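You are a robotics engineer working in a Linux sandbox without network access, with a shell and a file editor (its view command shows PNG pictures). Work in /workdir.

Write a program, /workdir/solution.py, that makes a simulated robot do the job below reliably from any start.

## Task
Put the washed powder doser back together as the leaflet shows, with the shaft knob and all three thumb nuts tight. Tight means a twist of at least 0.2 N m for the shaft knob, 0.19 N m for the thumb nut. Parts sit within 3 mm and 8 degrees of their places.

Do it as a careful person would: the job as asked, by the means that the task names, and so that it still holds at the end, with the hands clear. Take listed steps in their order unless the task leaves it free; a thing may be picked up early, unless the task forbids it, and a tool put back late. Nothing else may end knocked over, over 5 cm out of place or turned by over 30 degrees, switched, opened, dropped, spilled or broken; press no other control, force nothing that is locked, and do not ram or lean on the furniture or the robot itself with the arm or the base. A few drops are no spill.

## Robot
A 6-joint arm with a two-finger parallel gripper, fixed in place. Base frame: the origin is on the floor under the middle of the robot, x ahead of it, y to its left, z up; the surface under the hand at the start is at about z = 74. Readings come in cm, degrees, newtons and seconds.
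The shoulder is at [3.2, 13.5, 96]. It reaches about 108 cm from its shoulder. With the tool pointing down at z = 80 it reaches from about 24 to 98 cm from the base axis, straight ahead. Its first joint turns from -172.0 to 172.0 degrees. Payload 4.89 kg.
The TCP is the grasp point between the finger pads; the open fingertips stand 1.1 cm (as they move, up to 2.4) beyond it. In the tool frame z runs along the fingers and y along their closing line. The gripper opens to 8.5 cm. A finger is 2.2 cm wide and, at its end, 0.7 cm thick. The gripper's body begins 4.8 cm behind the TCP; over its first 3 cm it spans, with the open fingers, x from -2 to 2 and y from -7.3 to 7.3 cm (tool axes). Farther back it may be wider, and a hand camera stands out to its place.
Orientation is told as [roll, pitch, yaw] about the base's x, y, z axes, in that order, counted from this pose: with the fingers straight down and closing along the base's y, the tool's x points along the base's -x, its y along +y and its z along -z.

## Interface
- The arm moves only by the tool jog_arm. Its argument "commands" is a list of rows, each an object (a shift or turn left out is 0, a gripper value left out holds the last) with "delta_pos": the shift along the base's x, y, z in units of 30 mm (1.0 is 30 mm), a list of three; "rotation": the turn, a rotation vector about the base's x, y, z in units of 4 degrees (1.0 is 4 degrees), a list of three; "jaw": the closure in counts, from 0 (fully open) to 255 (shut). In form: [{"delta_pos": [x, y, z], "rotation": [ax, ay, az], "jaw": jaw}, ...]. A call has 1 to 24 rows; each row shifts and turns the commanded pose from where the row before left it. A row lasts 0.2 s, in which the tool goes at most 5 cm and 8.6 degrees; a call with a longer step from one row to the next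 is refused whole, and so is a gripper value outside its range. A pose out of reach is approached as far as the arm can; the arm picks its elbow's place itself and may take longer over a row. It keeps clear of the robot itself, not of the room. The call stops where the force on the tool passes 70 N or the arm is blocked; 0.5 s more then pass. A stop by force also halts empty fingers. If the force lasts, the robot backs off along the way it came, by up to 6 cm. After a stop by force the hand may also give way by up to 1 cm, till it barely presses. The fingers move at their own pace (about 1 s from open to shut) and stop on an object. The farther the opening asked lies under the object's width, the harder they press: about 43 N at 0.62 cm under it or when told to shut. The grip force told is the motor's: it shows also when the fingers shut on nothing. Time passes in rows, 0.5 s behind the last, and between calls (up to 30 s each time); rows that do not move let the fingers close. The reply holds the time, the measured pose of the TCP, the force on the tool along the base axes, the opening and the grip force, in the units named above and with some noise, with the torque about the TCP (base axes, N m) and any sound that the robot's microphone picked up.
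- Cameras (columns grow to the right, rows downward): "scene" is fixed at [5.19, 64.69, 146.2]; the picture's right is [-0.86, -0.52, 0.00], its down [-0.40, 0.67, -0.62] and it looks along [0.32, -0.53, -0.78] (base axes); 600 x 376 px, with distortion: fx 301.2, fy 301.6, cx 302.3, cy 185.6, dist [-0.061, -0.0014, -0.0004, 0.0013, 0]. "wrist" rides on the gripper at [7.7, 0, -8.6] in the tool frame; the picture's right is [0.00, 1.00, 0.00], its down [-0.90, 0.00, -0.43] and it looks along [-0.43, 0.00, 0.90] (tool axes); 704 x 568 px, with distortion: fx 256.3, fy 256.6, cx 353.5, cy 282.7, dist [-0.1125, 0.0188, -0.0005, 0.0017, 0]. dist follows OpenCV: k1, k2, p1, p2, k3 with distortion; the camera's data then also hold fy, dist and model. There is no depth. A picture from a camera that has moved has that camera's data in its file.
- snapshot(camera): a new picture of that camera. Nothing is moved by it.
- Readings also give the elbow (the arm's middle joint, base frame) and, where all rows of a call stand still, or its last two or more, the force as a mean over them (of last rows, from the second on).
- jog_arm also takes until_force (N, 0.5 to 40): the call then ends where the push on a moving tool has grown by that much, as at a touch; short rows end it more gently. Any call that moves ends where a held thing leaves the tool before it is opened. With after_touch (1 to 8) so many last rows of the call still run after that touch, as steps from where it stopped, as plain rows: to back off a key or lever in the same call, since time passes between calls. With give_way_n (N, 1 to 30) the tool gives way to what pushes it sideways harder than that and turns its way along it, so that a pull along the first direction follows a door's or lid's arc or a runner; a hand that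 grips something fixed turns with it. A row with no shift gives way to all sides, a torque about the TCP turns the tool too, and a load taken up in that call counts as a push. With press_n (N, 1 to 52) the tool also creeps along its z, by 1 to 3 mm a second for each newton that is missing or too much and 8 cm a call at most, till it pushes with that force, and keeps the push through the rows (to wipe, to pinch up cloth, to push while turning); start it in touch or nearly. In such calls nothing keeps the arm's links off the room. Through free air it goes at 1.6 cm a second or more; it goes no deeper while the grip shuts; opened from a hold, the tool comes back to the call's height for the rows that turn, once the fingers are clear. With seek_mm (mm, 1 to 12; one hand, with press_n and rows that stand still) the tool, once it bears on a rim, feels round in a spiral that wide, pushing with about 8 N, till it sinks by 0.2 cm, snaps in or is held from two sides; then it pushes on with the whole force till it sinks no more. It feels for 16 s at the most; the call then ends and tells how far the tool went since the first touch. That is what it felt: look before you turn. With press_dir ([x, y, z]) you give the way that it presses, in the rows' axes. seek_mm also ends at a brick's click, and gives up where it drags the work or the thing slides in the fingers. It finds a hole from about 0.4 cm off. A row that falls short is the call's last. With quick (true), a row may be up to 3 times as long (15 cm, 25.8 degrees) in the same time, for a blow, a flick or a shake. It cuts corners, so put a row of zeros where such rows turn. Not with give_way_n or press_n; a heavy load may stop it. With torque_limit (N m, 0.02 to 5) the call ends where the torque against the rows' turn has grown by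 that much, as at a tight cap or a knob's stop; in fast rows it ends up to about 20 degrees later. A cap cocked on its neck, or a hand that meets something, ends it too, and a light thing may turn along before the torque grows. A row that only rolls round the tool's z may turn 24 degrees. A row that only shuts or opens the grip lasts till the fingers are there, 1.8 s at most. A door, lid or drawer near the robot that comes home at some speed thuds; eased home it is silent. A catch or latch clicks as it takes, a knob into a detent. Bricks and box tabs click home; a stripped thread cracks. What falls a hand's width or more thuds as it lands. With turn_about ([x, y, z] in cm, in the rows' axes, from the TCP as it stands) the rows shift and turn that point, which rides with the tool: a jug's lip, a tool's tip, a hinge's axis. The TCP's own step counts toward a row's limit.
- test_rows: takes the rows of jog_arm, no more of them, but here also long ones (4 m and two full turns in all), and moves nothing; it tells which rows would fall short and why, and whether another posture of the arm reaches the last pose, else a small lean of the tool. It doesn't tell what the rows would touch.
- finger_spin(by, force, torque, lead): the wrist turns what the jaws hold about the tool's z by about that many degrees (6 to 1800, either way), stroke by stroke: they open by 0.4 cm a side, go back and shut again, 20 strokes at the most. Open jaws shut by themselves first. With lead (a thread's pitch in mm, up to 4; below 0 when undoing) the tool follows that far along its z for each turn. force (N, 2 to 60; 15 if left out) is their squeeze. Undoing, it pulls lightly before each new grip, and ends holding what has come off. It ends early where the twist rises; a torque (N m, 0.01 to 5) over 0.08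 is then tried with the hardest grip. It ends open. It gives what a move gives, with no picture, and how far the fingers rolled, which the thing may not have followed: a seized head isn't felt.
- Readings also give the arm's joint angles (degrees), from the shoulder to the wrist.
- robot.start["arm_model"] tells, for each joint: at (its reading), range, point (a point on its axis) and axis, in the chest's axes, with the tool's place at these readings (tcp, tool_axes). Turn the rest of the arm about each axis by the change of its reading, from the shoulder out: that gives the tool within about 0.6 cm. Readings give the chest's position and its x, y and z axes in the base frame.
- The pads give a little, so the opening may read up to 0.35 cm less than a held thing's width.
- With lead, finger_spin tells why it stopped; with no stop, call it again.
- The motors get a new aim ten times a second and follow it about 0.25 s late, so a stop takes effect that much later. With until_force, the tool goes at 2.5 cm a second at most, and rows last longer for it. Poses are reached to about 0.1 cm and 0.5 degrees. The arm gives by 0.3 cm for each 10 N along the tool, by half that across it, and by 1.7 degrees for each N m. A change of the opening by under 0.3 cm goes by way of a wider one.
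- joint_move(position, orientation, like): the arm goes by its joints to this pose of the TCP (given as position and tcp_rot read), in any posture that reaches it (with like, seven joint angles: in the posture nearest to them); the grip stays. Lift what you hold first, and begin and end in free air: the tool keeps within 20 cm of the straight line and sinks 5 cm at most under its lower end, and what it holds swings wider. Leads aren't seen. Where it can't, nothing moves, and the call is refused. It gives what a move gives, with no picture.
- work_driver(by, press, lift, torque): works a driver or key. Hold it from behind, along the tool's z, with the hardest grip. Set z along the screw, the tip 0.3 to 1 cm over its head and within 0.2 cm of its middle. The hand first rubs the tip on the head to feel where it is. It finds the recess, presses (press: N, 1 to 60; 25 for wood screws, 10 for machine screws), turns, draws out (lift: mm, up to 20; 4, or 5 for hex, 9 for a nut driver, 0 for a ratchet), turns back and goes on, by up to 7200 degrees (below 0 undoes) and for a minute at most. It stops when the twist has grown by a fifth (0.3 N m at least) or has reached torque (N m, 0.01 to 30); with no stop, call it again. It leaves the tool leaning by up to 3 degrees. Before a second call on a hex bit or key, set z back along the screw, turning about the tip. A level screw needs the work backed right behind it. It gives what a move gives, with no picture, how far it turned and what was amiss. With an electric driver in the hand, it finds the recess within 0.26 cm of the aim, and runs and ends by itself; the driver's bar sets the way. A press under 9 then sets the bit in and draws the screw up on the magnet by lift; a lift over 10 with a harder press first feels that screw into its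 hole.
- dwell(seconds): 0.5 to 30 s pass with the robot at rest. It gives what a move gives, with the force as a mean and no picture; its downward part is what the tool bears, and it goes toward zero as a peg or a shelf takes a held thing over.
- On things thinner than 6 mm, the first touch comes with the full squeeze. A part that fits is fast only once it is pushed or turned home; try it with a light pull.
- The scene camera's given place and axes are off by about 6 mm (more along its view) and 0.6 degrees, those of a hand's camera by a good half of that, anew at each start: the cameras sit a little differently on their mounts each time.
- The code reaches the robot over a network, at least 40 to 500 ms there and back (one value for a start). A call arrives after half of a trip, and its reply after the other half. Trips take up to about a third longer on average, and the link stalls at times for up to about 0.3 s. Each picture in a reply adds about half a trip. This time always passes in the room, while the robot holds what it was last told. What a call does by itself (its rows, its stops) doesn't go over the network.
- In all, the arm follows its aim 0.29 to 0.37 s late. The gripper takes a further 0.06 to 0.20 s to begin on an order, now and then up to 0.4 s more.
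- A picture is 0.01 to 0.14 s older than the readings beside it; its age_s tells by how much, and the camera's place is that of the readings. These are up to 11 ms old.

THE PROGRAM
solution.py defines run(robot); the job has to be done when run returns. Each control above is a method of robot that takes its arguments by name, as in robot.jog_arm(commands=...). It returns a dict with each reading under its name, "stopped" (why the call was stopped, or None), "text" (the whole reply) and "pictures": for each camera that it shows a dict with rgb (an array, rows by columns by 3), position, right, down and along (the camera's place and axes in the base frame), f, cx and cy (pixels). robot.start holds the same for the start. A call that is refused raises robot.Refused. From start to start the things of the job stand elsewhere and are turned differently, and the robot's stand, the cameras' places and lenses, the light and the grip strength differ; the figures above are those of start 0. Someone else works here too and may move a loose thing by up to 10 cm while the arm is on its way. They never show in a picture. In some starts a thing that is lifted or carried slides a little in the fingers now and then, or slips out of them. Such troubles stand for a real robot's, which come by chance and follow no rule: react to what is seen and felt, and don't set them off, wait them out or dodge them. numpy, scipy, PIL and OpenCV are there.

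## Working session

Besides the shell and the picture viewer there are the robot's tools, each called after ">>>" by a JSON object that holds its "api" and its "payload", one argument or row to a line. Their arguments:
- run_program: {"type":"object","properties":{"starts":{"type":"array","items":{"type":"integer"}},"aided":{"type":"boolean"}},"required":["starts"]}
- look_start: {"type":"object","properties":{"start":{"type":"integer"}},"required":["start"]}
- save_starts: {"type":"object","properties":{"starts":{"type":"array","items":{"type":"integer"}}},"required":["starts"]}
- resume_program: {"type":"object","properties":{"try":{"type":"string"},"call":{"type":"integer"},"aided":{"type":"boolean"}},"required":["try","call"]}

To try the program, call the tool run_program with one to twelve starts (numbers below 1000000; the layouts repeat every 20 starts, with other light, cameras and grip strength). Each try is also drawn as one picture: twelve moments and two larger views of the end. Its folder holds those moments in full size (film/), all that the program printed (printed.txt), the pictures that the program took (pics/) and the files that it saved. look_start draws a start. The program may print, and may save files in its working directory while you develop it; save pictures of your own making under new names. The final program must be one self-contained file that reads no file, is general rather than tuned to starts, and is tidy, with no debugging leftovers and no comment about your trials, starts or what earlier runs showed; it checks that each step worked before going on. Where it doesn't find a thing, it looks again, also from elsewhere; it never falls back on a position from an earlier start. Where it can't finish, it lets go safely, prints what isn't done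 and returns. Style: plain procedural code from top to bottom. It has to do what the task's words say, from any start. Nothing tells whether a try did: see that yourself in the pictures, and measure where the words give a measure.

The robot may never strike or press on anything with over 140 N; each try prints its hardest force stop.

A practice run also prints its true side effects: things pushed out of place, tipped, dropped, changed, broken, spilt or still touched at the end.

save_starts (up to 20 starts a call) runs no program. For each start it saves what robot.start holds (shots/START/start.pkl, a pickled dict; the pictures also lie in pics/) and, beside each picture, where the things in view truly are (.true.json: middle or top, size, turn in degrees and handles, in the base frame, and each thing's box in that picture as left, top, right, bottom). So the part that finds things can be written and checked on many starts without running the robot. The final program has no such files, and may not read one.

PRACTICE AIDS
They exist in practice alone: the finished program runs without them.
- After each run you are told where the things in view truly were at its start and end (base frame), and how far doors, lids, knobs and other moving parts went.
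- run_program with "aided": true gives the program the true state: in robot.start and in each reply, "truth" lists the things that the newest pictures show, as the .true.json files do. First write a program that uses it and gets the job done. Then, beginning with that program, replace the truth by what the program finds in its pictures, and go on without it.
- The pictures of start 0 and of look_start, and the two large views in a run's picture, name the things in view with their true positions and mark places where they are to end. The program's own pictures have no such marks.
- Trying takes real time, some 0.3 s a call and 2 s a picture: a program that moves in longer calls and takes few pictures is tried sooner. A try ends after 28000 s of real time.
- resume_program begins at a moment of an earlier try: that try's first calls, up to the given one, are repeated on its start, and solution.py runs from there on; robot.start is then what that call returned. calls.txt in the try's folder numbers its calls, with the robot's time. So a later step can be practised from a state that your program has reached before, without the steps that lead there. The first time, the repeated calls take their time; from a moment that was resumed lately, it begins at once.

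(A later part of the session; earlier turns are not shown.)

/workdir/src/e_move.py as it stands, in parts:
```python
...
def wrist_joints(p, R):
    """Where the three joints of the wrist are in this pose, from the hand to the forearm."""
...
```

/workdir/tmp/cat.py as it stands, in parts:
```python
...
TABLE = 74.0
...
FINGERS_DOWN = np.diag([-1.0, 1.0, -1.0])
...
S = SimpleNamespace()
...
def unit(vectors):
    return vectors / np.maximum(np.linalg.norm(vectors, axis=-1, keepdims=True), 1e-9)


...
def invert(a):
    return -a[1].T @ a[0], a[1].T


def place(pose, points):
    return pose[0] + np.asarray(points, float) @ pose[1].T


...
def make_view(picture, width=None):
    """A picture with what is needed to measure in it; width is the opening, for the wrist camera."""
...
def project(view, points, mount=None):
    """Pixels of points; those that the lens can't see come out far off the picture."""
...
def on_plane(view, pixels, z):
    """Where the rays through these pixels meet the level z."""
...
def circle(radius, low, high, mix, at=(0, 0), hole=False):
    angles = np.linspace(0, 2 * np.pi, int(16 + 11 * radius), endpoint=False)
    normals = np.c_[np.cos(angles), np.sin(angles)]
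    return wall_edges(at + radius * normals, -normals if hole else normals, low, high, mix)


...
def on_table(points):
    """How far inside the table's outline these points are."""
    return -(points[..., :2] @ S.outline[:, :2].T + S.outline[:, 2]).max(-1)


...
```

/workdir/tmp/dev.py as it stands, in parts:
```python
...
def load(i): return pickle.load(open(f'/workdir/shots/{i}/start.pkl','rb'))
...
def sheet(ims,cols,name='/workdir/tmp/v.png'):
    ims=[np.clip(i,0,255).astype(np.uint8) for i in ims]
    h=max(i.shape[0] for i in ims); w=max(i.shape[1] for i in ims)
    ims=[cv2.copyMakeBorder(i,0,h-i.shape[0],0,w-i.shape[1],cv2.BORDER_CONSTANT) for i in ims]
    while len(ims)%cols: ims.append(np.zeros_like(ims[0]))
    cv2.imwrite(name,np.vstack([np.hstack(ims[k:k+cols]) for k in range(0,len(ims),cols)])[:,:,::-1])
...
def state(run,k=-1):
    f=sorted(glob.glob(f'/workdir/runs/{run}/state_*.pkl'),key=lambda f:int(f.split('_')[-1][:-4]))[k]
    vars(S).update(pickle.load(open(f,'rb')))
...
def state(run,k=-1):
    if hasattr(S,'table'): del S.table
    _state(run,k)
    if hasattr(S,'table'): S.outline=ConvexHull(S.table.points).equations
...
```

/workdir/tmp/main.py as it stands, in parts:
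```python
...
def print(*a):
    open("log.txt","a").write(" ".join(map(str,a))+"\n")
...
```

View /workdir/tmp/w1.png

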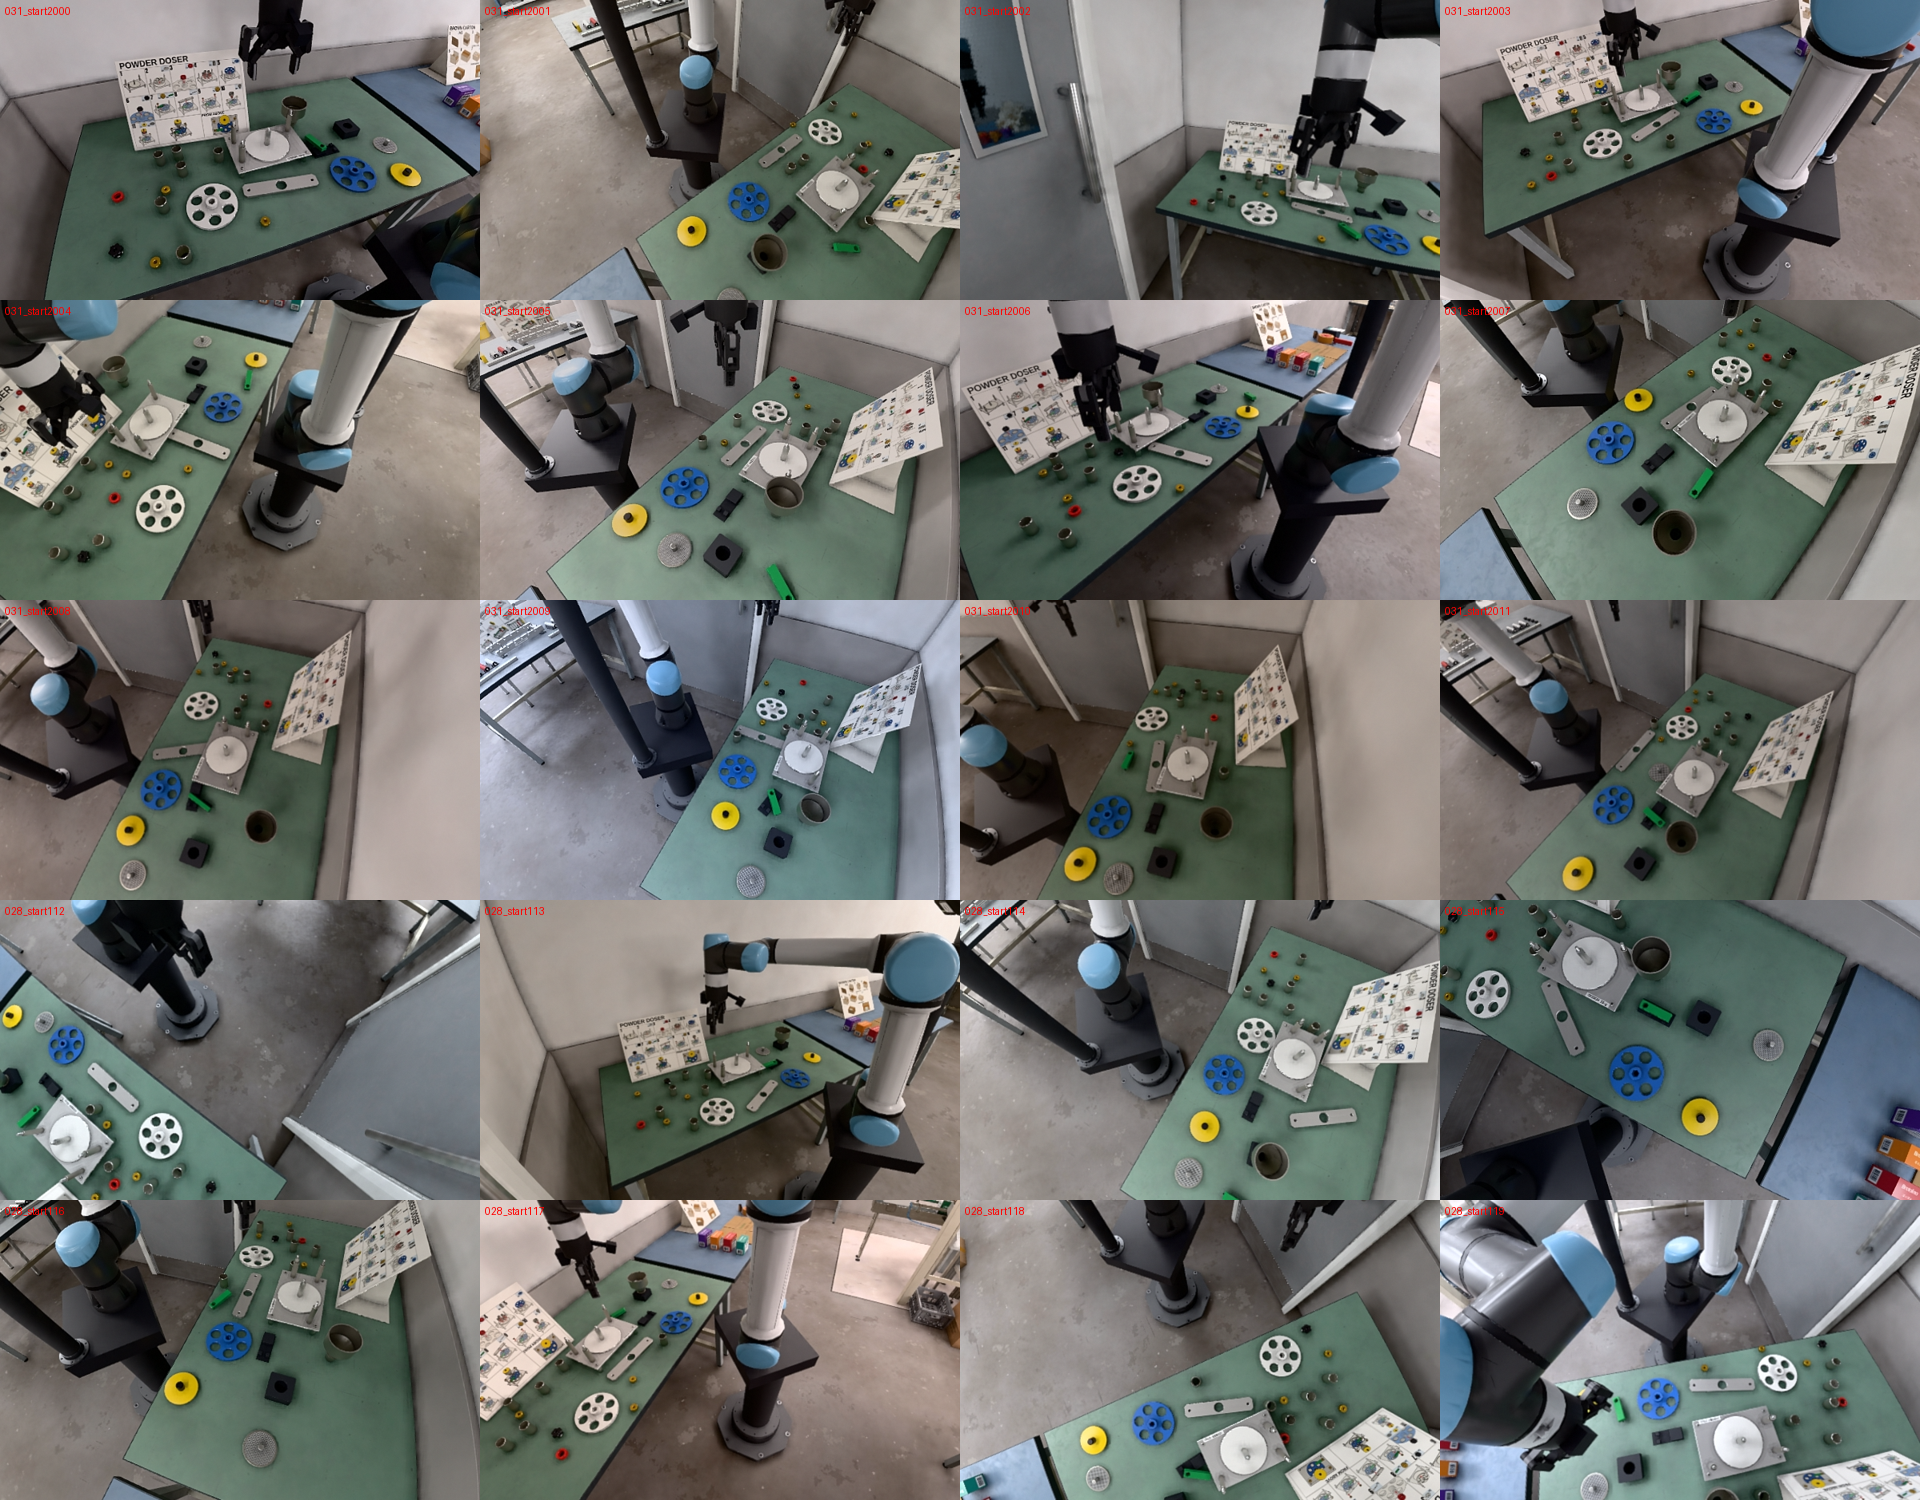

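```bash
cd /workdir && cat tmp/dev.py; cat src/g_seat.py src/k_fit.py; head -c 900 runs/029_start1204/trace.txt
```

```text
import sys, glob, pickle, json, types, time
import numpy as np, cv2
np.set_printoptions(suppress=True,precision=3,linewidth=200)
src=''.join(open(f).read() for f in sorted(glob.glob('/workdir/src/*.py')))
open('/workdir/tmp/cat.py','w').write(src)
exec(compile(src,'/workdir/tmp/cat.py','exec'))
S.mount=np.zeros(6); S.calibrated=False; S.held=None
def log(*a): print(*a)
def load(i): return pickle.load(open(f'/workdir/shots/{i}/start.pkl','rb'))
def truth(i):
    seen={}
    for c in ['scene','wrist']:
        for t in json.load(open(f'/workdir/shots/{i}/pics/000_{c}.true.json'))['things']: seen[(t['name'],tuple(t['centre']))]=t
    return list(seen.values())
def sheet(ims,cols,name='/workdir/tmp/v.png'):
    ims=[np.clip(i,0,255).astype(np.uint8) for i in ims]
    h=max(i.shape[0] for i in ims); w=max(i.shape[1] for i in ims)
    ims=[cv2.copyMakeBorder(i,0,h-i.shape[0],0,w-i.shape[1],cv2.BORDER_CONSTANT) for i in ims]
    while len(ims)%cols: ims.append(np.zeros_like(ims[0]))
    cv2.imwrite(name,np.vstack([np.hstack(ims[k:k+cols]) for k in range(0,len(ims),cols)])[:,:,::-1])
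S.pivot=np.array([6.,0,96])
def survey(i):
    f=sorted(glob.glob(f'/workdir/runs/*_start{i}/survey.pkl'))[-1]
    return pickle.load(open(f,'rb'))
def draw(v,items,s=1,crop=None):
    im=cv2.resize(np.clip(255*(v.image/255)**.8,0,255).astype(np.uint8),None,fx=s,fy=s,interpolation=cv2.INTER_CUBIC)
    for form,pose in items:
        for q in visible_edges(v,form,pose,S.mount)[1]: cv2.circle(im,tuple(((q+.5)*s*16-8).astype(int)),int(8*min(s,2)),(255,0,255),-1,cv2.LINE_AA,4)
    if crop is not None:
        x,y,h=crop; im=cv2.getRectSubPix(im,(int(2*h*s),int(2*h*s)),(float(x*s),float(y*s)))
    return im
CAL=pickle.load(open('/workdir/tmp/cal.pkl','rb'))
NAMES={'white dosing disc':'white disc','blue dosing disc':'blue disc','dosing sleeve':'sleeve','spacer ring':'ring','powder wiper':'wiper','hopper bridge':'bridge','steel hopper':'hopper','lump screen':'screen','hopper lid':'lid','shaft knob':'knob','thumb nut':'nut'}
def setup(i):
    base,out=survey(i)
    S.base,S.mount=CAL[i]; S.calibrated=True
    views=[make_view(o['pic'],o['r']['width']) for o in out]
    seen={}
    for o in out:
        for t in o['truth'] or []:
            if t['name'] in NAMES: seen[(t['name'],round(t['centre'][0]),round(t['centre'][1]))]=t
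    return views,list(seen.values())
def shot(run,k):
    d=pickle.load(open(glob.glob(f'/workdir/runs/{run}/shot_{k:03d}.pkl')[0],'rb'))
    S.mount=d['mount']; S.calibrated=True
    v=make_view({**d['pic'],'rgb':cv2.imdecode(d['pic']['rgb'],1)},d['width'] if d['cam']=='wrist' else None); v.d=d
    return v
def state(run,k=-1):
    f=sorted(glob.glob(f'/workdir/runs/{run}/state_*.pkl'),key=lambda f:int(f.split('_')[-1][:-4]))[k]
    vars(S).update(pickle.load(open(f,'rb')))
def upgrade():
    if hasattr(S,'fixtures'):
        f=S.fixtures; hold=(np.abs(f[:,2]-TABLE-np.round(f[:,2]-TABLE))>.05); S.holders=f[hold]; S.leaflet=f[~hold]; del S.fixtures
    S.tours=0
_state=state
def state(run,k=-1):
    if hasattr(S,'table'): del S.table
    _state(run,k)
    if hasattr(S,'table'): S.outline=ConvexHull(S.table.points).equations
_up=upgrade
def upgrade():
    _up()
    if hasattr(S,'table'): S.outline=ConvexHull(S.table.points).equations
S.tried=[]; S.hitches=0
def cap():
    h=[p for p in S.loose if p.kind=="hopper"]
    S.holders=S.holders[(S.holders[:,2]<TABLE+2)|(np.linalg.norm(S.holders[:,:2]-h[0].pose[0][:2],axis=1)<6 if h else False)]
_up2=upgrade
def upgrade():
    _up2()
    if not hasattr(S,'table'): S.outline=ConvexHull(place(S.base,[(u,v,0) for u in (-32,38) for v in (-64,64)])[:,:2]).equations
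S.phantoms=[]
def load_state(run,call):
    fs=sorted(glob.glob(f'/workdir/runs/{run}/state_*.pkl'),key=lambda f:int(f.split('_')[-1][:-4]))
    f=[f for f in fs if int(f.split('_')[-1][:-4])<=call][-1]; vars(S).update(pickle.load(open(f,'rb')))
# ---------------------------------------------------------------- where the parts belong

ORDER = (["white disc", "ring"] + ["sleeve"] * 6
         + ["blue disc", "knob", "wiper", "nut", "bridge", "nut", "nut", "hopper", "screen", "lid"])

# How far over its seat a part first meets the doser.
ENTRIES = {"white disc": 7.2, "ring": 4.6, "sleeve": 1.0, "blue disc": 3.4, "knob": 1.2, "wiper": 2.4,
           "nut": 1.2, "bridge": 2.0, "hopper": 2.9, "screen": 4.0, "lid": 0.7}


def fitted(kind):
    return [part for part in S.fitted if part.kind == kind]


def within_reach(seat):
    """The seat of a knob or nut, leaned toward the robot as far as the arm needs to work along its axis."""
    axis = unit(np.cross(seat[0] - S.pivot, UP))
    for lean in np.arange(0, 12, 0.5):
        pose = seat[0] + 0.8 * (UP - turn(lean * axis) @ UP), turn(lean * axis) @ seat[1]
        if stretch(*above(compose(pose, (3 * UP, FINGERS_DOWN)), 2.3)) < 80.9:
            break
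    return pose


def seat_of(kind):
    """The pose in which the next part of this kind belongs."""
    done = len(fitted(kind))
    if kind == "sleeve":
        return compose(fitted("white disc")[0].pose, level_pose(*POCKETS[done], 0))
    if kind == "blue disc":
        return above(fitted("white disc")[0].pose, 3.8)
    if kind in ("screen", "lid"):
        return above(fitted("hopper")[0].pose, 7.3 if kind == "screen" else 10.6)
    if kind == "nut":
        return within_reach(compose(S.base, level_pose(*(WIPER_POST, *BRIDGE_POSTS)[done], 12.2 if done else 11.7)))
    if kind == "knob":
        return within_reach(compose(S.base, level_pose(0, 0, 10.6)))
    return compose(S.base, {
        "white disc": level_pose(0, 0, 4.6), "ring": level_pose(0, 0, 7.2),
        "wiper": level_pose(WIPER_POST[0], WIPER_POST[1] + WIPER_HOLE, 10.5, -90),
        "bridge": level_pose(*HOPPER_SEAT, 11.2, 90), "hopper": level_pose(*HOPPER_SEAT, 9.4)}[kind])


# ---------------------------------------------------------------- screwing

TIGHT = {"knob": 0.2, "nut": 0.19}
PITCH = 0.125


def roll_rows(angle, pace):
    """Rows that turn the tool about its own axis, clockwise from above."""
    count = max(1, int(np.ceil(abs(angle) / pace)))
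    return [row(rotation=S.aim[1][:, 2] * angle / count)] * count


def start_thread(seat):
    """Turns the held knob or nut onto its stud; a light pull tells whether the thread has taken it."""
    move(above(S.aim, -0.15))
    grip, angle = compose(invert(seat), S.aim), min(300, twist(*S.aim) + 155)
    poses = [compose(compose(seat, level_pose(0, 0, 0, -a)), grip) for a in np.linspace(0, angle, int(angle / 8) + 2)]
    stopped = jog([row(b[0] - a[0], turn_vector(b[1] @ a[1].T)) for a, b in zip(poses, poses[1:])] + [row()] * 2)
    log("first turn", stopped, round(angle), S.force, S.reply["wrist_torque"], S.width)  #DBG
    return not stopped and advance(UP, 0.7, 5, 0.1) and holding()


def turning_pose(part):
    """The tool's pose at the start of a stroke on a knob or nut, which sinks as it is turned."""
    width, height = GRIPS[part.kind]
    level = max(0, 0.75 - PITCH * part.turned / 360)
    p, R = compose(part.pose, ((level + height + tip_depth(width)) * UP, FINGERS_DOWN))
    return p, R @ about_z(twist(p, R) - 160)


def regrip(part):
    """Opens, turns back and takes a new hold of a knob or nut."""
    width = GRIPS[part.kind][0]
    jog([jaw_row(width + 1.1)] + roll_rows(twist(*S.aim) - 160, 23) + [row()])
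    steady()
    jog(rows_between(S.aim, turning_pose(part), 0.5) + [row(), jaw_row(0)])
    if abs(S.width - width) > 0.5:
        open_to(width + 1.1)
        move(above(S.aim, 5), step=1.5)
        S.fitted = without(S.fitted, part)
        raise Hitch("it came off its stud")


def torque_in(reply):
    """The twist with which the held thing resists the tool's turn."""
    return -np.dot(reply["wrist_torque"], S.R[:, 2])


def tighten(part):
    """Turns on in small steps till the part is well over tight or the fingers keep slipping."""
    slipped = 0
    for count in range(60):
        if twist(*S.aim) < -155:
            regrip(part)
        jog(roll_rows(3, 3))
        torque = torque_in(S.reply)
        if torque > max(part.torque, TIGHT[part.kind]):
            part.torque = max(part.torque, (torque + torque_in(S.robot.dwell(seconds=0.5))) / 2)
        log("step", round(torque, 2), round(part.torque, 3), S.width, round(twist(*S.aim)), S.reply.get("heard", ""))  #DBG
        slipped += 3 * (slipped > 0 or torque > 0.14)
        if part.torque > TIGHT[part.kind] + 0.1 or slipped > 130 or count > 15 and not slipped:
            break
    return slipped > 0


def is_tight(part):
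    return part.kind not in SCREWED or part.torque > TIGHT[part.kind] + 0.03


def screw_down(part):
    """Runs a started knob or nut down its thread, stroke by stroke, and tightens it."""
    tries = 0
    for _ in range(14):
        regrip(part)
        start = twist(*S.aim)
        stopped = jog(roll_rows(315, 15 if part.turned > 1700 else 23) + [row()], torque_limit=0.12)
        part.turned += start - twist(*S.aim)
        log("stroke", bool(stopped), round(part.turned), S.force, S.reply["wrist_torque"], S.width, S.reply["finger_force"])  #DBG
        if stopped or part.turned > 2800:
            tries += tighten(part)
        if is_tight(part) or tries > 2:
            break
    open_to(GRIPS[part.kind][0] + 1.1)
    go(pulled_in(above(S.aim, 7)), step=1.5)
    log("screwed", part.kind, round(part.torque, 3), round(part.turned))  #DBG


def screw_again(part):
    """Comes back to a knob or nut that is on its stud and not tight yet."""
    open_to(GRIPS[part.kind][0] + 1.1)
    travel(pulled_in(above(turning_pose(part), 5)))
    go(above(turning_pose(part), 2.2))
    screw_down(part)
    if not is_tight(part):
        raise Hitch("it doesn't get tight")


# ---------------------------------------------------------------- fitting a part

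SEATED = {**SHAPES, "screen": shape(circle(0.68, 3, 3, LIGHT))}
IN_HAND = {**SHAPES, **{kind: shape(SHAPES[kind].edges, pieces=WHOLES[kind].pieces) for kind in ("sleeve", "hopper")}}


def measure_in_hand(loosely):
    """Measures where the held part is in the fingers: slid down at most or, loosely, shifted and turned too."""
    view, form, held = look(), IN_HAND[S.held.kind], invert(S.grip.pose)
    origin, axes = compose(invert(view.tool), (view.origin, view.axes))
    views, pads = [SimpleNamespace(**{**vars(view), "origin": origin, "axes": axes})], (tip_depth(S.width) - 0.5) * UP
    slack, starts = (0.05, 0.05, 0.4, 0, 0.7, 3), [(0, 0.6, 0)]
    if loosely:
        slack, starts = (0.3, 0.3, 0.3, 0.7, 3, 3), product((-0.5, 0, 0.5), (-0.6, 0, 0.6), (-10, 0, 10))
    fits = [fit(views, form, held, slack, (7, 4, 2.5, 1.5))]
    for x, z, pitch in starts if fits[0][2] < 0.55 else ():
        slid = compose((pads + (x, 0, z) - turn([0, pitch, 0]) @ pads, turn([0, pitch, 0])), held)
        fits.append(fit(views, form, slid, slack, (7, 4, 2.5, 1.5)))
    pose, _, support, _ = max(fits, key=lambda result: result[2] + 0.15 * (result is fits[0]))
    log("in hand", np.r_[pose[0] - held[0], turn_vector(pose[1] @ held[1].T)].round(2), round(support, 2), "w", S.width)  #DBG
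    if support > 0.45:
        S.grip.pose = invert(pose)


def turn_stack(angle):
    """Notes that the discs and all between them have turned on the shaft; returns that turn as a pose."""
    turning = compose(compose(S.base, level_pose(0, 0, 0, angle)), invert(S.base))
    for part in S.fitted:
        part.pose = compose(turning, part.pose)
    return turning


def measure_stack(view):
    """Measures how the white disc is turned in its play, by its empty pockets and the sleeves in the others."""
    disc, filled = fitted("white disc")[0], len(fitted("sleeve"))
    form = shape(*[circle(1.645, 0.1, 0.9, PALE, at, True) for at in POCKETS[filled:]],
                 *[circle(radius, 4.57, 4.57, LIGHT, at, radius < 1.5)
                   for at in POCKETS[:filled] for radius in (1.6, 1.37)])
    pose, _, support, _ = fit([view], form, disc.pose, (0.1, 0.1, 0, 0, 0, 3))
    log("stack", place(invert(S.base), pose[0]).round(2), round(heading(pose[1][:, 0]) - heading(S.base[1][:, 0]), 2), round(support, 2))  #DBG
    if support > 0.4:
        turn_stack(turn_vector(pose[1] @ disc.pose[1].T)[2])


def square_stack():
    """Turns the blue disc, which is seated and still held, and all under it to the middle of their play."""
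    off = wrap(heading(S.R @ S.grip.pose[1][0]) - heading(S.base[1][:, 0]), 60)
    log("square", round(off, 2))  #DBG
    if abs(off) > 0.4:
        move(compose(turn_stack(-off), S.aim), rest=1)


def push_home(kind, seat):
    """Lowers the held part onto its seat, more firmly and feeling round where it snags; tells whether it got there."""
    def excess():
        return compose((S.p, S.R), invert(S.grip.pose))[0] - seat[0]

    gentle = kind == "wiper"
    met = advance(-UP, excess()[2] + 0.7, 6 if gentle else 8, 0.3)
    log("lowered", met, excess().round(2), S.force, S.reply["wrist_torque"])  #DBG
    start = above(S.aim, 0.5)
    for offset in six_round(0.2) + six_round(0.4, 30) if kind == "hopper" else ():
        if excess()[2] > 2 and holding():
            move(above(S.aim, 0.5), compose(level_pose(*offset, 0), start))
            met = advance(-UP, excess()[2] + 0.7, 8, 0.3)
            log("pecked", met, excess().round(2), S.force, S.reply["wrist_torque"])  #DBG
    if met and abs(excess()[2]) < 0.2:
        return holding()
    if excess()[2] > (0.4 if gentle else 0.2) and holding():
        met = advance(-UP, excess()[2] + 0.8, 9 if gentle else 16, 0.15)
        log("pushed", met, excess().round(2), S.force, S.reply["wrist_torque"])  #DBG
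    if excess()[2] > 0.5 and holding():
        jog([row()] * 3, press_n=9 if gentle else 12, seek_mm=4, press_dir=[0, 0, -1])
        log("seek", excess().round(2), S.force)  #DBG
        met = advance(-UP, max(0, excess()[2]) + 0.8, 8, 0.15)
        log("pushed", met, excess().round(2), S.force, S.reply["wrist_torque"])  #DBG
    if not (holding() and (met or S.force[2] > 4)):
        return False
    measure_in_hand(True)
    log("home", excess().round(2))  #DBG
    return excess()[2] < 0.5 and np.hypot(*excess()[:2]) < 0.45


def is_seated(part, doubt=0.0):
    """Looks whether the part fitted last sits where it belongs, from the side too if need be; else strikes it off."""
    views, least = [look()], doubt + (0.28 if part.kind in ("ring", "knob") else 0.42)
    if part.kind in ("white disc", "ring", "sleeve"):
        measure_stack(views[0])
    for _ in range(2):
        pose, _, support, _ = fit(views, SEATED[part.kind], part.pose, (0.3, 0.3, 0.3, 0, 0, 3), (7, 4, 2.5, 1.5))
        shift = pose[0] - part.pose[0]
        log("seated", shift.round(2), turn_vector(pose[1] @ part.pose[1].T).round(2), round(support, 2))  #DBG
        if support > least and np.hypot(*shift[:2]) < 0.3 and shift[2] < 0.5 + 0.5 * (not is_tight(part)):
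            return True
        views = views_around(part.pose[0] + UP, 18, (-70, 70)) if len(views) == 1 else views
    S.fitted = without(S.fitted, part)
    return False


def on_seat(kind, seat):
    return SimpleNamespace(kind=kind, pose=seat, turned=300, torque=0)


def put(seat):
    """Fits the held part on its seat."""
    kind, scene = S.held.kind, seat_scene(seat)
    _, pose = plan_setting(kind, S.grip, seat, scene)
    S.focus = None
    for attempt in range(3 if pose else 0):
        travel(above(compose(pose, S.grip.pose), ENTRIES[kind] + 1.6))
        check_hold()
        measure_in_hand(kind in ("wiper", "bridge", "hopper") or attempt > 0)
        tool = compose(pose, S.grip.pose)
        log("put", kind, attempt, round(ease(tool, S.grip, 0.55, scene, 0.5, ENTRIES[kind]), 2), tool[0].round(2))  #DBG
        if ease(tool, S.grip, 0.55, scene, 0.5, ENTRIES[kind]) < -1.5:
            raise Hitch("it sits badly in the fingers")
        go(above(tool, ENTRIES[kind] + 0.7))
        if kind in SCREWED:
            met = advance(-UP, ENTRIES[kind] + 0.5, 4, 0.3)
            log("touch", met, (S.p - tool[0]).round(2))  #DBG
            if met and holding() and start_thread(pose):
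                break
        elif push_home(kind, pose):
            break
        check_hold()
        if advance(UP, tool[0][2] + ENTRIES[kind] + 1.6 - S.aim[0][2], 25):
            check_hold()
            let_go(0.55)
            raise Hitch("it jammed on its way in")
    else:
        raise Hitch("it doesn't go onto its seat")
    part, S.focus = on_seat(kind, seat), seat[0]
    S.fitted.append(part)
    if kind in SCREWED:
        S.held = None
        screw_down(part)
    else:
        if kind == "blue disc":
            square_stack()
        let_go(0.55)
    if not (part.turned > 1500 and is_tight(part) or is_seated(part)):
        raise Hitch("it doesn't sit where it belongs")


1 jog_arm 1 {} time_s: 2.0 | position: [54.72, -12.12, 114.57] | tcp_rot: [0.0, -0.1, 0.0] | ft_force: [0.1, -0.1, 0.4] | mean force: [0.23, -0.02, 0.06] | wrist_torque: [0.01, -0.01, -0.01] | width: 8.51 | finger_force: 0.0 | joint angles: [-29.5, -1.1, 0.0, 90.7, 89.7, 90.0, -29.5] | elbow: [5.72, 0.88, 138.4] | joints allow a turn about the tool's z of: [200.0, -140.0] | chest position: [0.01, 0.0, 95.99] | chest axes: [[1.0, 0.0, 0.0], [0.0, 1.0, 0.0], [0.0, 0.0, 1.0]]
2 jog_arm 9 {} time_s: 4.9 | position: [49.26, 13.4, 112.4] | tcp_rot: [0.0, -0.2, 16.9] | ft_force: [-0.6, -0.7, -0.4] | mean force: [0.12, 0.68, -0.03] | wrist_torque: [0.0, 0.02, 0.02] | width: 8.51 | finger_force: 0.0 | joint angles: [0.0, -8.1, 0.0, 100.3, 92.4, 90.0, -16.9] | elbow: [-0.43, 0.76, 138.12] | joints allow a turn about the tool's z of: [190.0, -150.0] | chest position: [0.01, 0.0, 95.99] | chest axes
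```

```bash
cd /workdir && cat > tmp/walls.py <<'E'
exec(open('/workdir/tmp/dev.py').read())
import re
for d in sorted(glob.glob('/workdir/runs/02[789]_start*')):
    run=d.split('/')[-1]; state(run,0)
    loc=np.array([(u,v,0) for u in np.arange(-50,68,.5) for v in np.arange(-70,70,.5)]); ins=on_table(place(S.base,loc))>0
    L=loc[ins]
    back=[L[np.abs(L[:,1]-v)<.3,0].max() for v in (-55,-30,0,30,55)]
    left=[L[np.abs(L[:,0]-u)<.3,1].max() for u in (-20,0,25)]
    right=[L[np.abs(L[:,0]-u)<.3,1].min() for u in (-20,0,25)]
    J=[];C=[]
    for line in open(d+'/trace.txt'):
        m=re.search(r'position: (\[.*?\]) \| tcp_rot: (\[.*?\])',line)
        if m:
            p=np.array(eval(m[1])); R=Rotation.from_euler('xyz',eval(m[2]),degrees=True).as_matrix()@FINGERS_DOWN
            J.append(place(invert(S.base),wrist_joints(p,R))); C.append(place(invert(S.base),p+R@(10.2,0,-10)))
    J=np.vstack(J);C=np.array(C)
    print(run,'front',L[:,0].min(),'back',np.array(back),'left',np.array(left),'right',np.array(right),'| joints u',J[:,0].max().round(1),'v',J[:,1].min().round(1),J[:,1].max().round(1),'cam',C[:,0].max().round(1),C[:,1].max().round(1), 'pivot',place(invert(S.base),S.pivot)[:2].round(0), len(S.outline))
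E
python3 tmp/walls.py
```

```text
027_start100 front -30.5 back [38.5 38.5 38.  34.5 31.5] left [65. 65. 65.] right [-62. -62. -62.] | joints u 10.9 v -51.4 48.6 cam 18.6 41.5 pivot [-48. -25.] 11
027_start101 front -30.5 back [38.5 38.5 38.  34.  30.5] left [64.5 65.  64.5] right [-62. -62. -62.] | joints u 20.3 v -53.9 43.0 cam 14.9 42.1 pivot [-60. -16.] 10
027_start102 front -30.5 back [38.5 38.5 38.5 31.  24. ] left [65.  65.  52.5] right [-62. -62. -62.] | joints u 12.2 v -55.0 56.7 cam 15.3 51.7 pivot [-70. -26.] 10
027_start103 front -30.5 back [38.5 38.5 38.5 32.  26.5] left [64.5 65.  64. ] right [-62. -62. -62.] | joints u 10.1 v -52.1 48.9 cam 17.6 42.0 pivot [-60. -21.] 10
027_start104 front -30.5 back [38.5 38.5 37.5 36.5 35.5] left [65. 65. 65.] right [-62. -62. -62.] | joints u 23.1 v -53.5 45.1 cam 26.2 54.2 pivot [-48. -15.] 9
027_start105 front -30.5 back [38.5 38.5 38.  33.  28.5] left [65. 65. 65.] right [-62. -62. -62.] | joints u 23.8 v -52.2 55.3 cam 21.4 46.5 pivot [-60. -26.] 10
027_start106 front -30.5 back [38.5 38.5 38.5 34.5 31.5] left [65. 65. 65.] right [-62. -62. -62.] | joints u 19.9 v -54.3 44.7 cam 25.2 43.2 pivot [-55. -16.] 9
027_start107 front -30.5 back [38.5 38.5 38.  34.5 31.5] left [64.5 65.  65. ] right [-62. -62. -62.] | joints u 10.7 v -53.3 46.2 cam 17.9 41.6 pivot [-55. -11.] 11
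027_start108 front -30.5 back [38.  38.5 38.5 33.  27.5] left [65. 65. 65.] right [-62. -62. -62.] | joints u 27.7 v -56.1 56.4 cam 21.7 63.9 pivot [-55.  -6.] 11
027_start109 front -30.5 back [38.5 38.5 38.5 33.  26.5] left [65.  65.  62.5] right [-62. -62. -62.] | joints u 10.5 v -48.2 49.1 cam 14.9 42.0 pivot [-55.  -6.] 12
027_start110 front -30.5 back [38.5 38.5 38.5 31.  24.5] left [65.  65.  53.5] right [-62. -62. -62.] | joints u 13.4 v -51.5 47.3 cam 19.5 56.0 pivot [-55. -21.] 9
027_start111 front -30.5 back [38.5 38.5 38.5 34.  30. ] left [65. 65. 65.] right [-62. -62. -62.] | joints u 9.6 v -48.7 45.7 cam 14.9 42.7 pivot [-55. -11.] 11
028_start112 front -30.5 back [38.5 38.5 38.5 33.  28.5] left [65. 65. 65.] right [-62. -62. -62.] | joints u 21.5 v -60.5 45.9 cam 15.1 42.8 pivot [-63. -30.] 11
028_start113 front -30.5 back [38.5 38.5 38.5 33.5 28.5] left [65. 65. 65.] right [-62. -62. -62.] | joints u 9.4 v -51.2 51.2 cam 15.2 45.8 pivot [-55. -21.] 8
028_start114 front -30.5 back [38.5 38.5 38.  32.5 27.5] left [65. 65. 65.] right [-62. -62. -62.] | joints u 16.2 v -54.6 46.4 cam 14.8 41.8 pivot [-65. -11.] 9
028_start115 front -30.5 back [38.5 38.5 38.5 33.  28.5] left [65. 65. 65.] right [-62. -62. -62.] | joints u 15.5 v -55.2 57.0 cam 14.9 49.8 pivot [-60. -11.] 11
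028_start116 front -30.5 back [38.5 38.5 38.5 38.  37.5] left [65. 65. 65.] right [-62. -62. -62.] | joints u 12.7 v -54.1 52.4 cam 15.1 45.2 pivot [-60. -21.] 12
028_start117 front -30.5 back [38.5 38.5 38.5 34.5 31.5] left [65. 65. 65.] right [-62. -62. -62.] | joints u 9.6 v -53.2 47.2 cam 16.8 54.3 pivot [-60. -21.] 11
028_start118 front -30.5 back [38.5 38.5 38.5 30.5 21.5] left [65. 65. 46.] right [-62. -62. -62.] | joints u 4.9 v -50.9 52.6 cam 14.5 52.6 pivot [-85.   9.] 11
028_start119 front -30.5 back [38.5 38.5 38.5 32.5 25.5] left [65. 65. 58.] right [-62. -62. -62.] | joints u 15.9 v -49.7 45.1 cam 14.9 41.8 pivot [-60.  -6.] 11
029_start1200 front -30.5 back [38.5 38.5 38.5 34.5 31. ] left [65. 65. 65.] right [-62. -62. -62.] | joints u 11.1 v -51.1 48.4 cam 15.1 42.1 pivot [-48. -25.] 9
029_start1202 front -30.5 back [38.5 38.5 38.5 30.5 23.5] left [65. 65. 50.] right [-62. -62. -62.] | joints u 12.2 v -54.9 50.6 cam 15.1 46.7 pivot [-70. -26.] 10
029_start1204 front -30.5 back [38.5 38.5 37.  35.  34. ] left [65. 65. 65.] right [-62. -62. -62.] | joints u 23.4 v -53.4 45.1 cam 24.2 41.8 pivot [-48. -15.] 11
029_start1205 front -30.5 back [38.5 38.5 38.  33.5 29.5] left [64.5 64.5 64.5] right [-62. -62. -62.] | joints u 23.3 v -52.2 55.4 cam 15.1 46.5 pivot [-60. -26.] 10
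029_start1208 front -30.5 back [38.5 38.5 38.5 32.5 26.5] left [64.5 65.  62. ] right [-62. -62. -62.] | joints u 26.5 v -75.6 51.2 cam 25.1 42.0 pivot [-55.  -6.] 12
029_start1209 front -30.5 back [38.5 38.5 38.5 33.  26.5] left [65. 65. 61.] right [-62. -62. -62.] | joints u 10.6 v -48.2 49.2 cam 14.9 42.2 pivot [-55.  -6.] 9
029_start1212 front -30.5 back [38.5 38.5 38.5 33.  29. ] left [65. 65. 65.] right [-62. -62. -62.] | joints u 11.4 v -58.8 45.8 cam 19.8 41.7 pivot [-63. -30.] 10
029_start1213 front -30.5 back [38.5 38.5 38.5 33.  27.5] left [65. 65. 65.] right [-62. -62. -62.] | joints u 9.6 v -51.0 51.2 cam 15.0 45.7 pivot [-55. -21.] 10
029_start1214 front -30.5 back [38.5 38.5 38.  32.5 27.5] left [65. 65. 65.] right [-62. -62. -62.] | joints u 16.0 v -54.5 46.5 cam 14.8 48.0 pivot [-65. -11.] 9
029_start1216 front -30.5 back [38.5 38.5 38.5 34.  30.5] left [65. 65. 65.] right [-62. -62. -62.] | joints u 12.7 v -54.0 52.5 cam 15.1 51.1 pivot [-60. -21.] 10
029_start1217 front -30.5 back [38.5 38.5 38.  34.5 31. ] left [64.5 65.  65. ] right [-62. -62. -62.] | joints u 10.0 v -53.2 43.2 cam 15.1 42.1 pivot [-60. -21.] 11
029_start1218 front -30.5 back [38.5 38.5 38.5 30.5 21. ] left [64.5 65.  45. ] right [-62. -62. -62.] | joints u 5.0 v -50.9 42.0 cam 14.5 42.0 pivot [-85.   9.] 12
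```

```bash
cd /workdir && cat > tmp/walls2.py <<'E'
exec(open('/workdir/tmp/dev.py').read())
obs=[('027_start100',None),('027_start110',None),('028_start113',None),('027_start102',None),('027_start109',None),('027_start105',None)]
ims=[]
for run,_ in obs:
    state(run,0)
    j=json.load(open(f'/workdir/runs/{run}/pics/000_scene.json')); im=cv2.imread(f'/workdir/runs/{run}/pics/000_scene.png')[:,:,::-1].copy()
    v=make_view({**j,'rgb':im})
    U,V,Z=map(float,sys.argv[1:4])
    pts=[(U,V,z) for z in np.arange(-30,60,3)]+[(U,y,Z) for y in np.arange(-100,V,4)]+[(x,V,Z) for x in np.arange(-30,U,4)]
    for q in project(v,place(S.base,pts)): cv2.circle(im,tuple(q.astype(int)),1,(255,0,255),-1)
    ims.append(im)
sheet(ims,3,'/workdir/tmp/w1.png')
E
python3 tmp/walls2.py 44 79 11
```

```text
Traceback (most recent call last):
  File "/workdir/tmp/walls2.py", line 6, in <module>
    j=json.load(open(f'/workdir/runs/{run}/pics/000_scene.json')); im=cv2.imread(f'/workdir/runs/{run}/pics/000_scene.png')[:,:,::-1].copy()
                ~~~~^^^^^^^^^^^^^^^^^^^^^^^^^^^^^^^^^^^^^^^^^^^^
FileNotFoundError: [Errno 2] No such file or directory: '/workdir/runs/027_start100/pics/000_scene.json'
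```

View /workdir/tmp/w1.png

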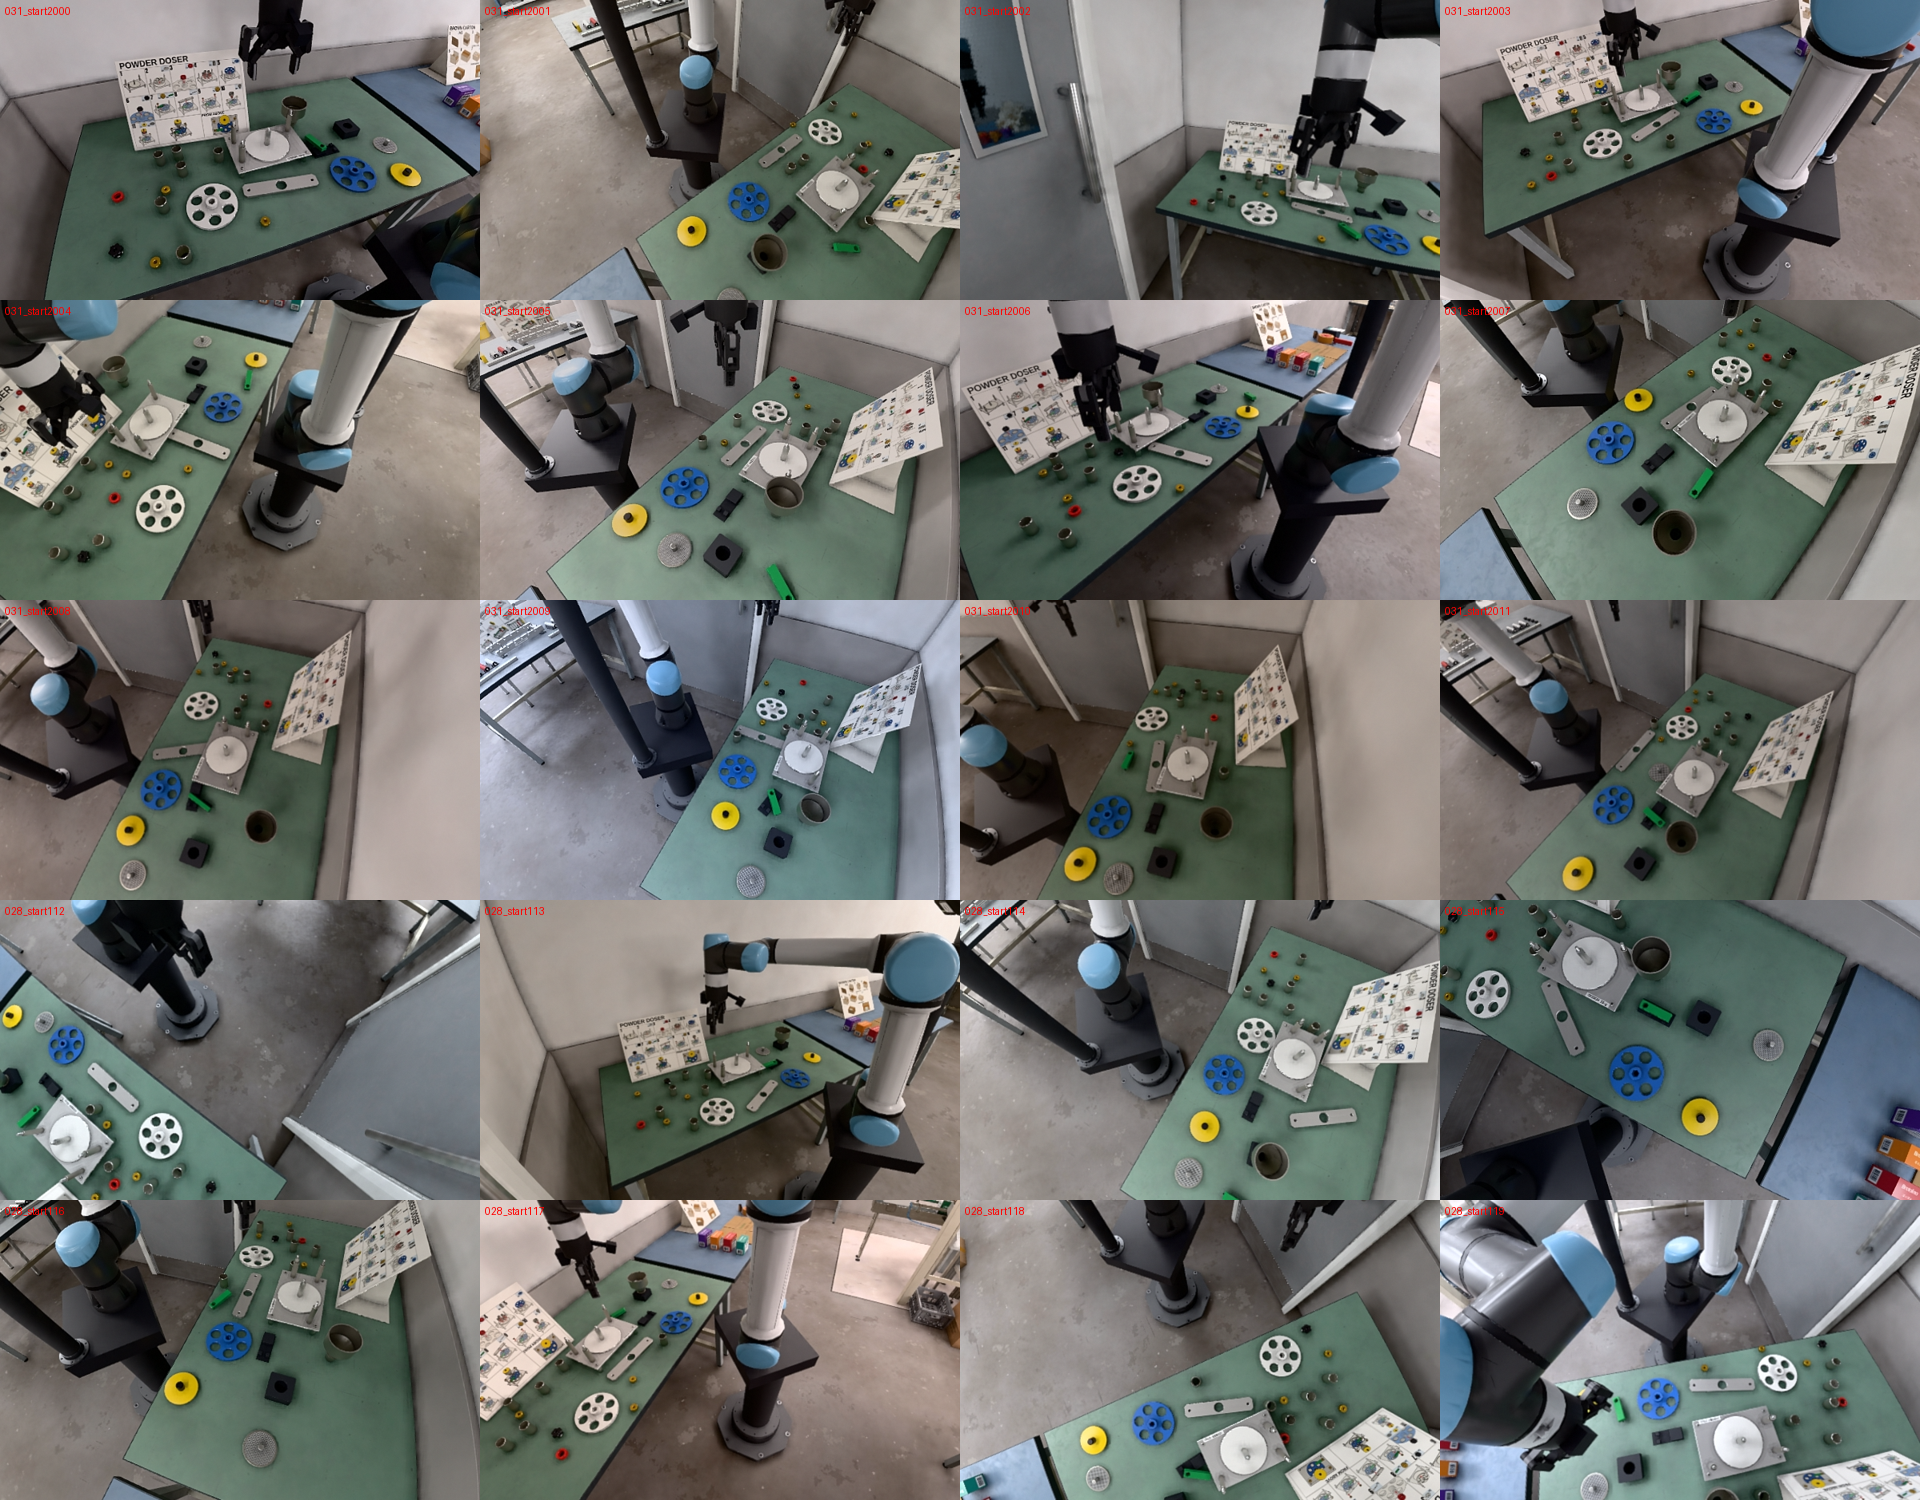

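```bash
cd /workdir && cat > tmp/walls2.py <<'E'
exec(open('/workdir/tmp/dev.py').read())
obs=[('027_start100','031_start2000',(12,122)),('027_start110','031_start2010',(425,44)),('028_start113','028_start113',(85,187)),('027_start102','031_start2002',(281,156)),('027_start109','031_start2009',None),('027_start105','031_start2005',None)]
views=[];A=np.zeros((3,3));b=np.zeros(3)
for run,pic,px in obs:
    state(run,0)
    j=json.load(open(f'/workdir/runs/{pic}/pics/000_scene.json')); im=cv2.imread(f'/workdir/runs/{pic}/pics/000_scene.png')[:,:,::-1].copy()
    v=make_view({**j,'rgb':im}); views.append((v,im,S.base))
    if px:
        o=place(invert(S.base),v.origin); d=unit(place(invert(S.base),on_plane(v,[px],TABLE)[0])-o)
        M=np.eye(3)-np.outer(d,d); A+=M; b+=M@o
U,V,Z=np.linalg.solve(A,b); print('corner',U,V,Z)
ims=[]
for v,im,base in views:
    pts=[(U,V,z) for z in np.arange(-30,60,3)]+[(U,y,Z) for y in np.arange(-100,V,4)]+[(x,V,Z) for x in np.arange(-30,U,4)]
    for q in project(v,place(base,pts)): cv2.circle(im,tuple(map(int,q)),1,(255,0,255),-1)
    ims.append(im)
sheet(ims,3,'/workdir/tmp/w3.png')
E
python3 tmp/walls2.py
```

```text
corner 39.88278738087299 83.26602230145022 16.63941847347631
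```

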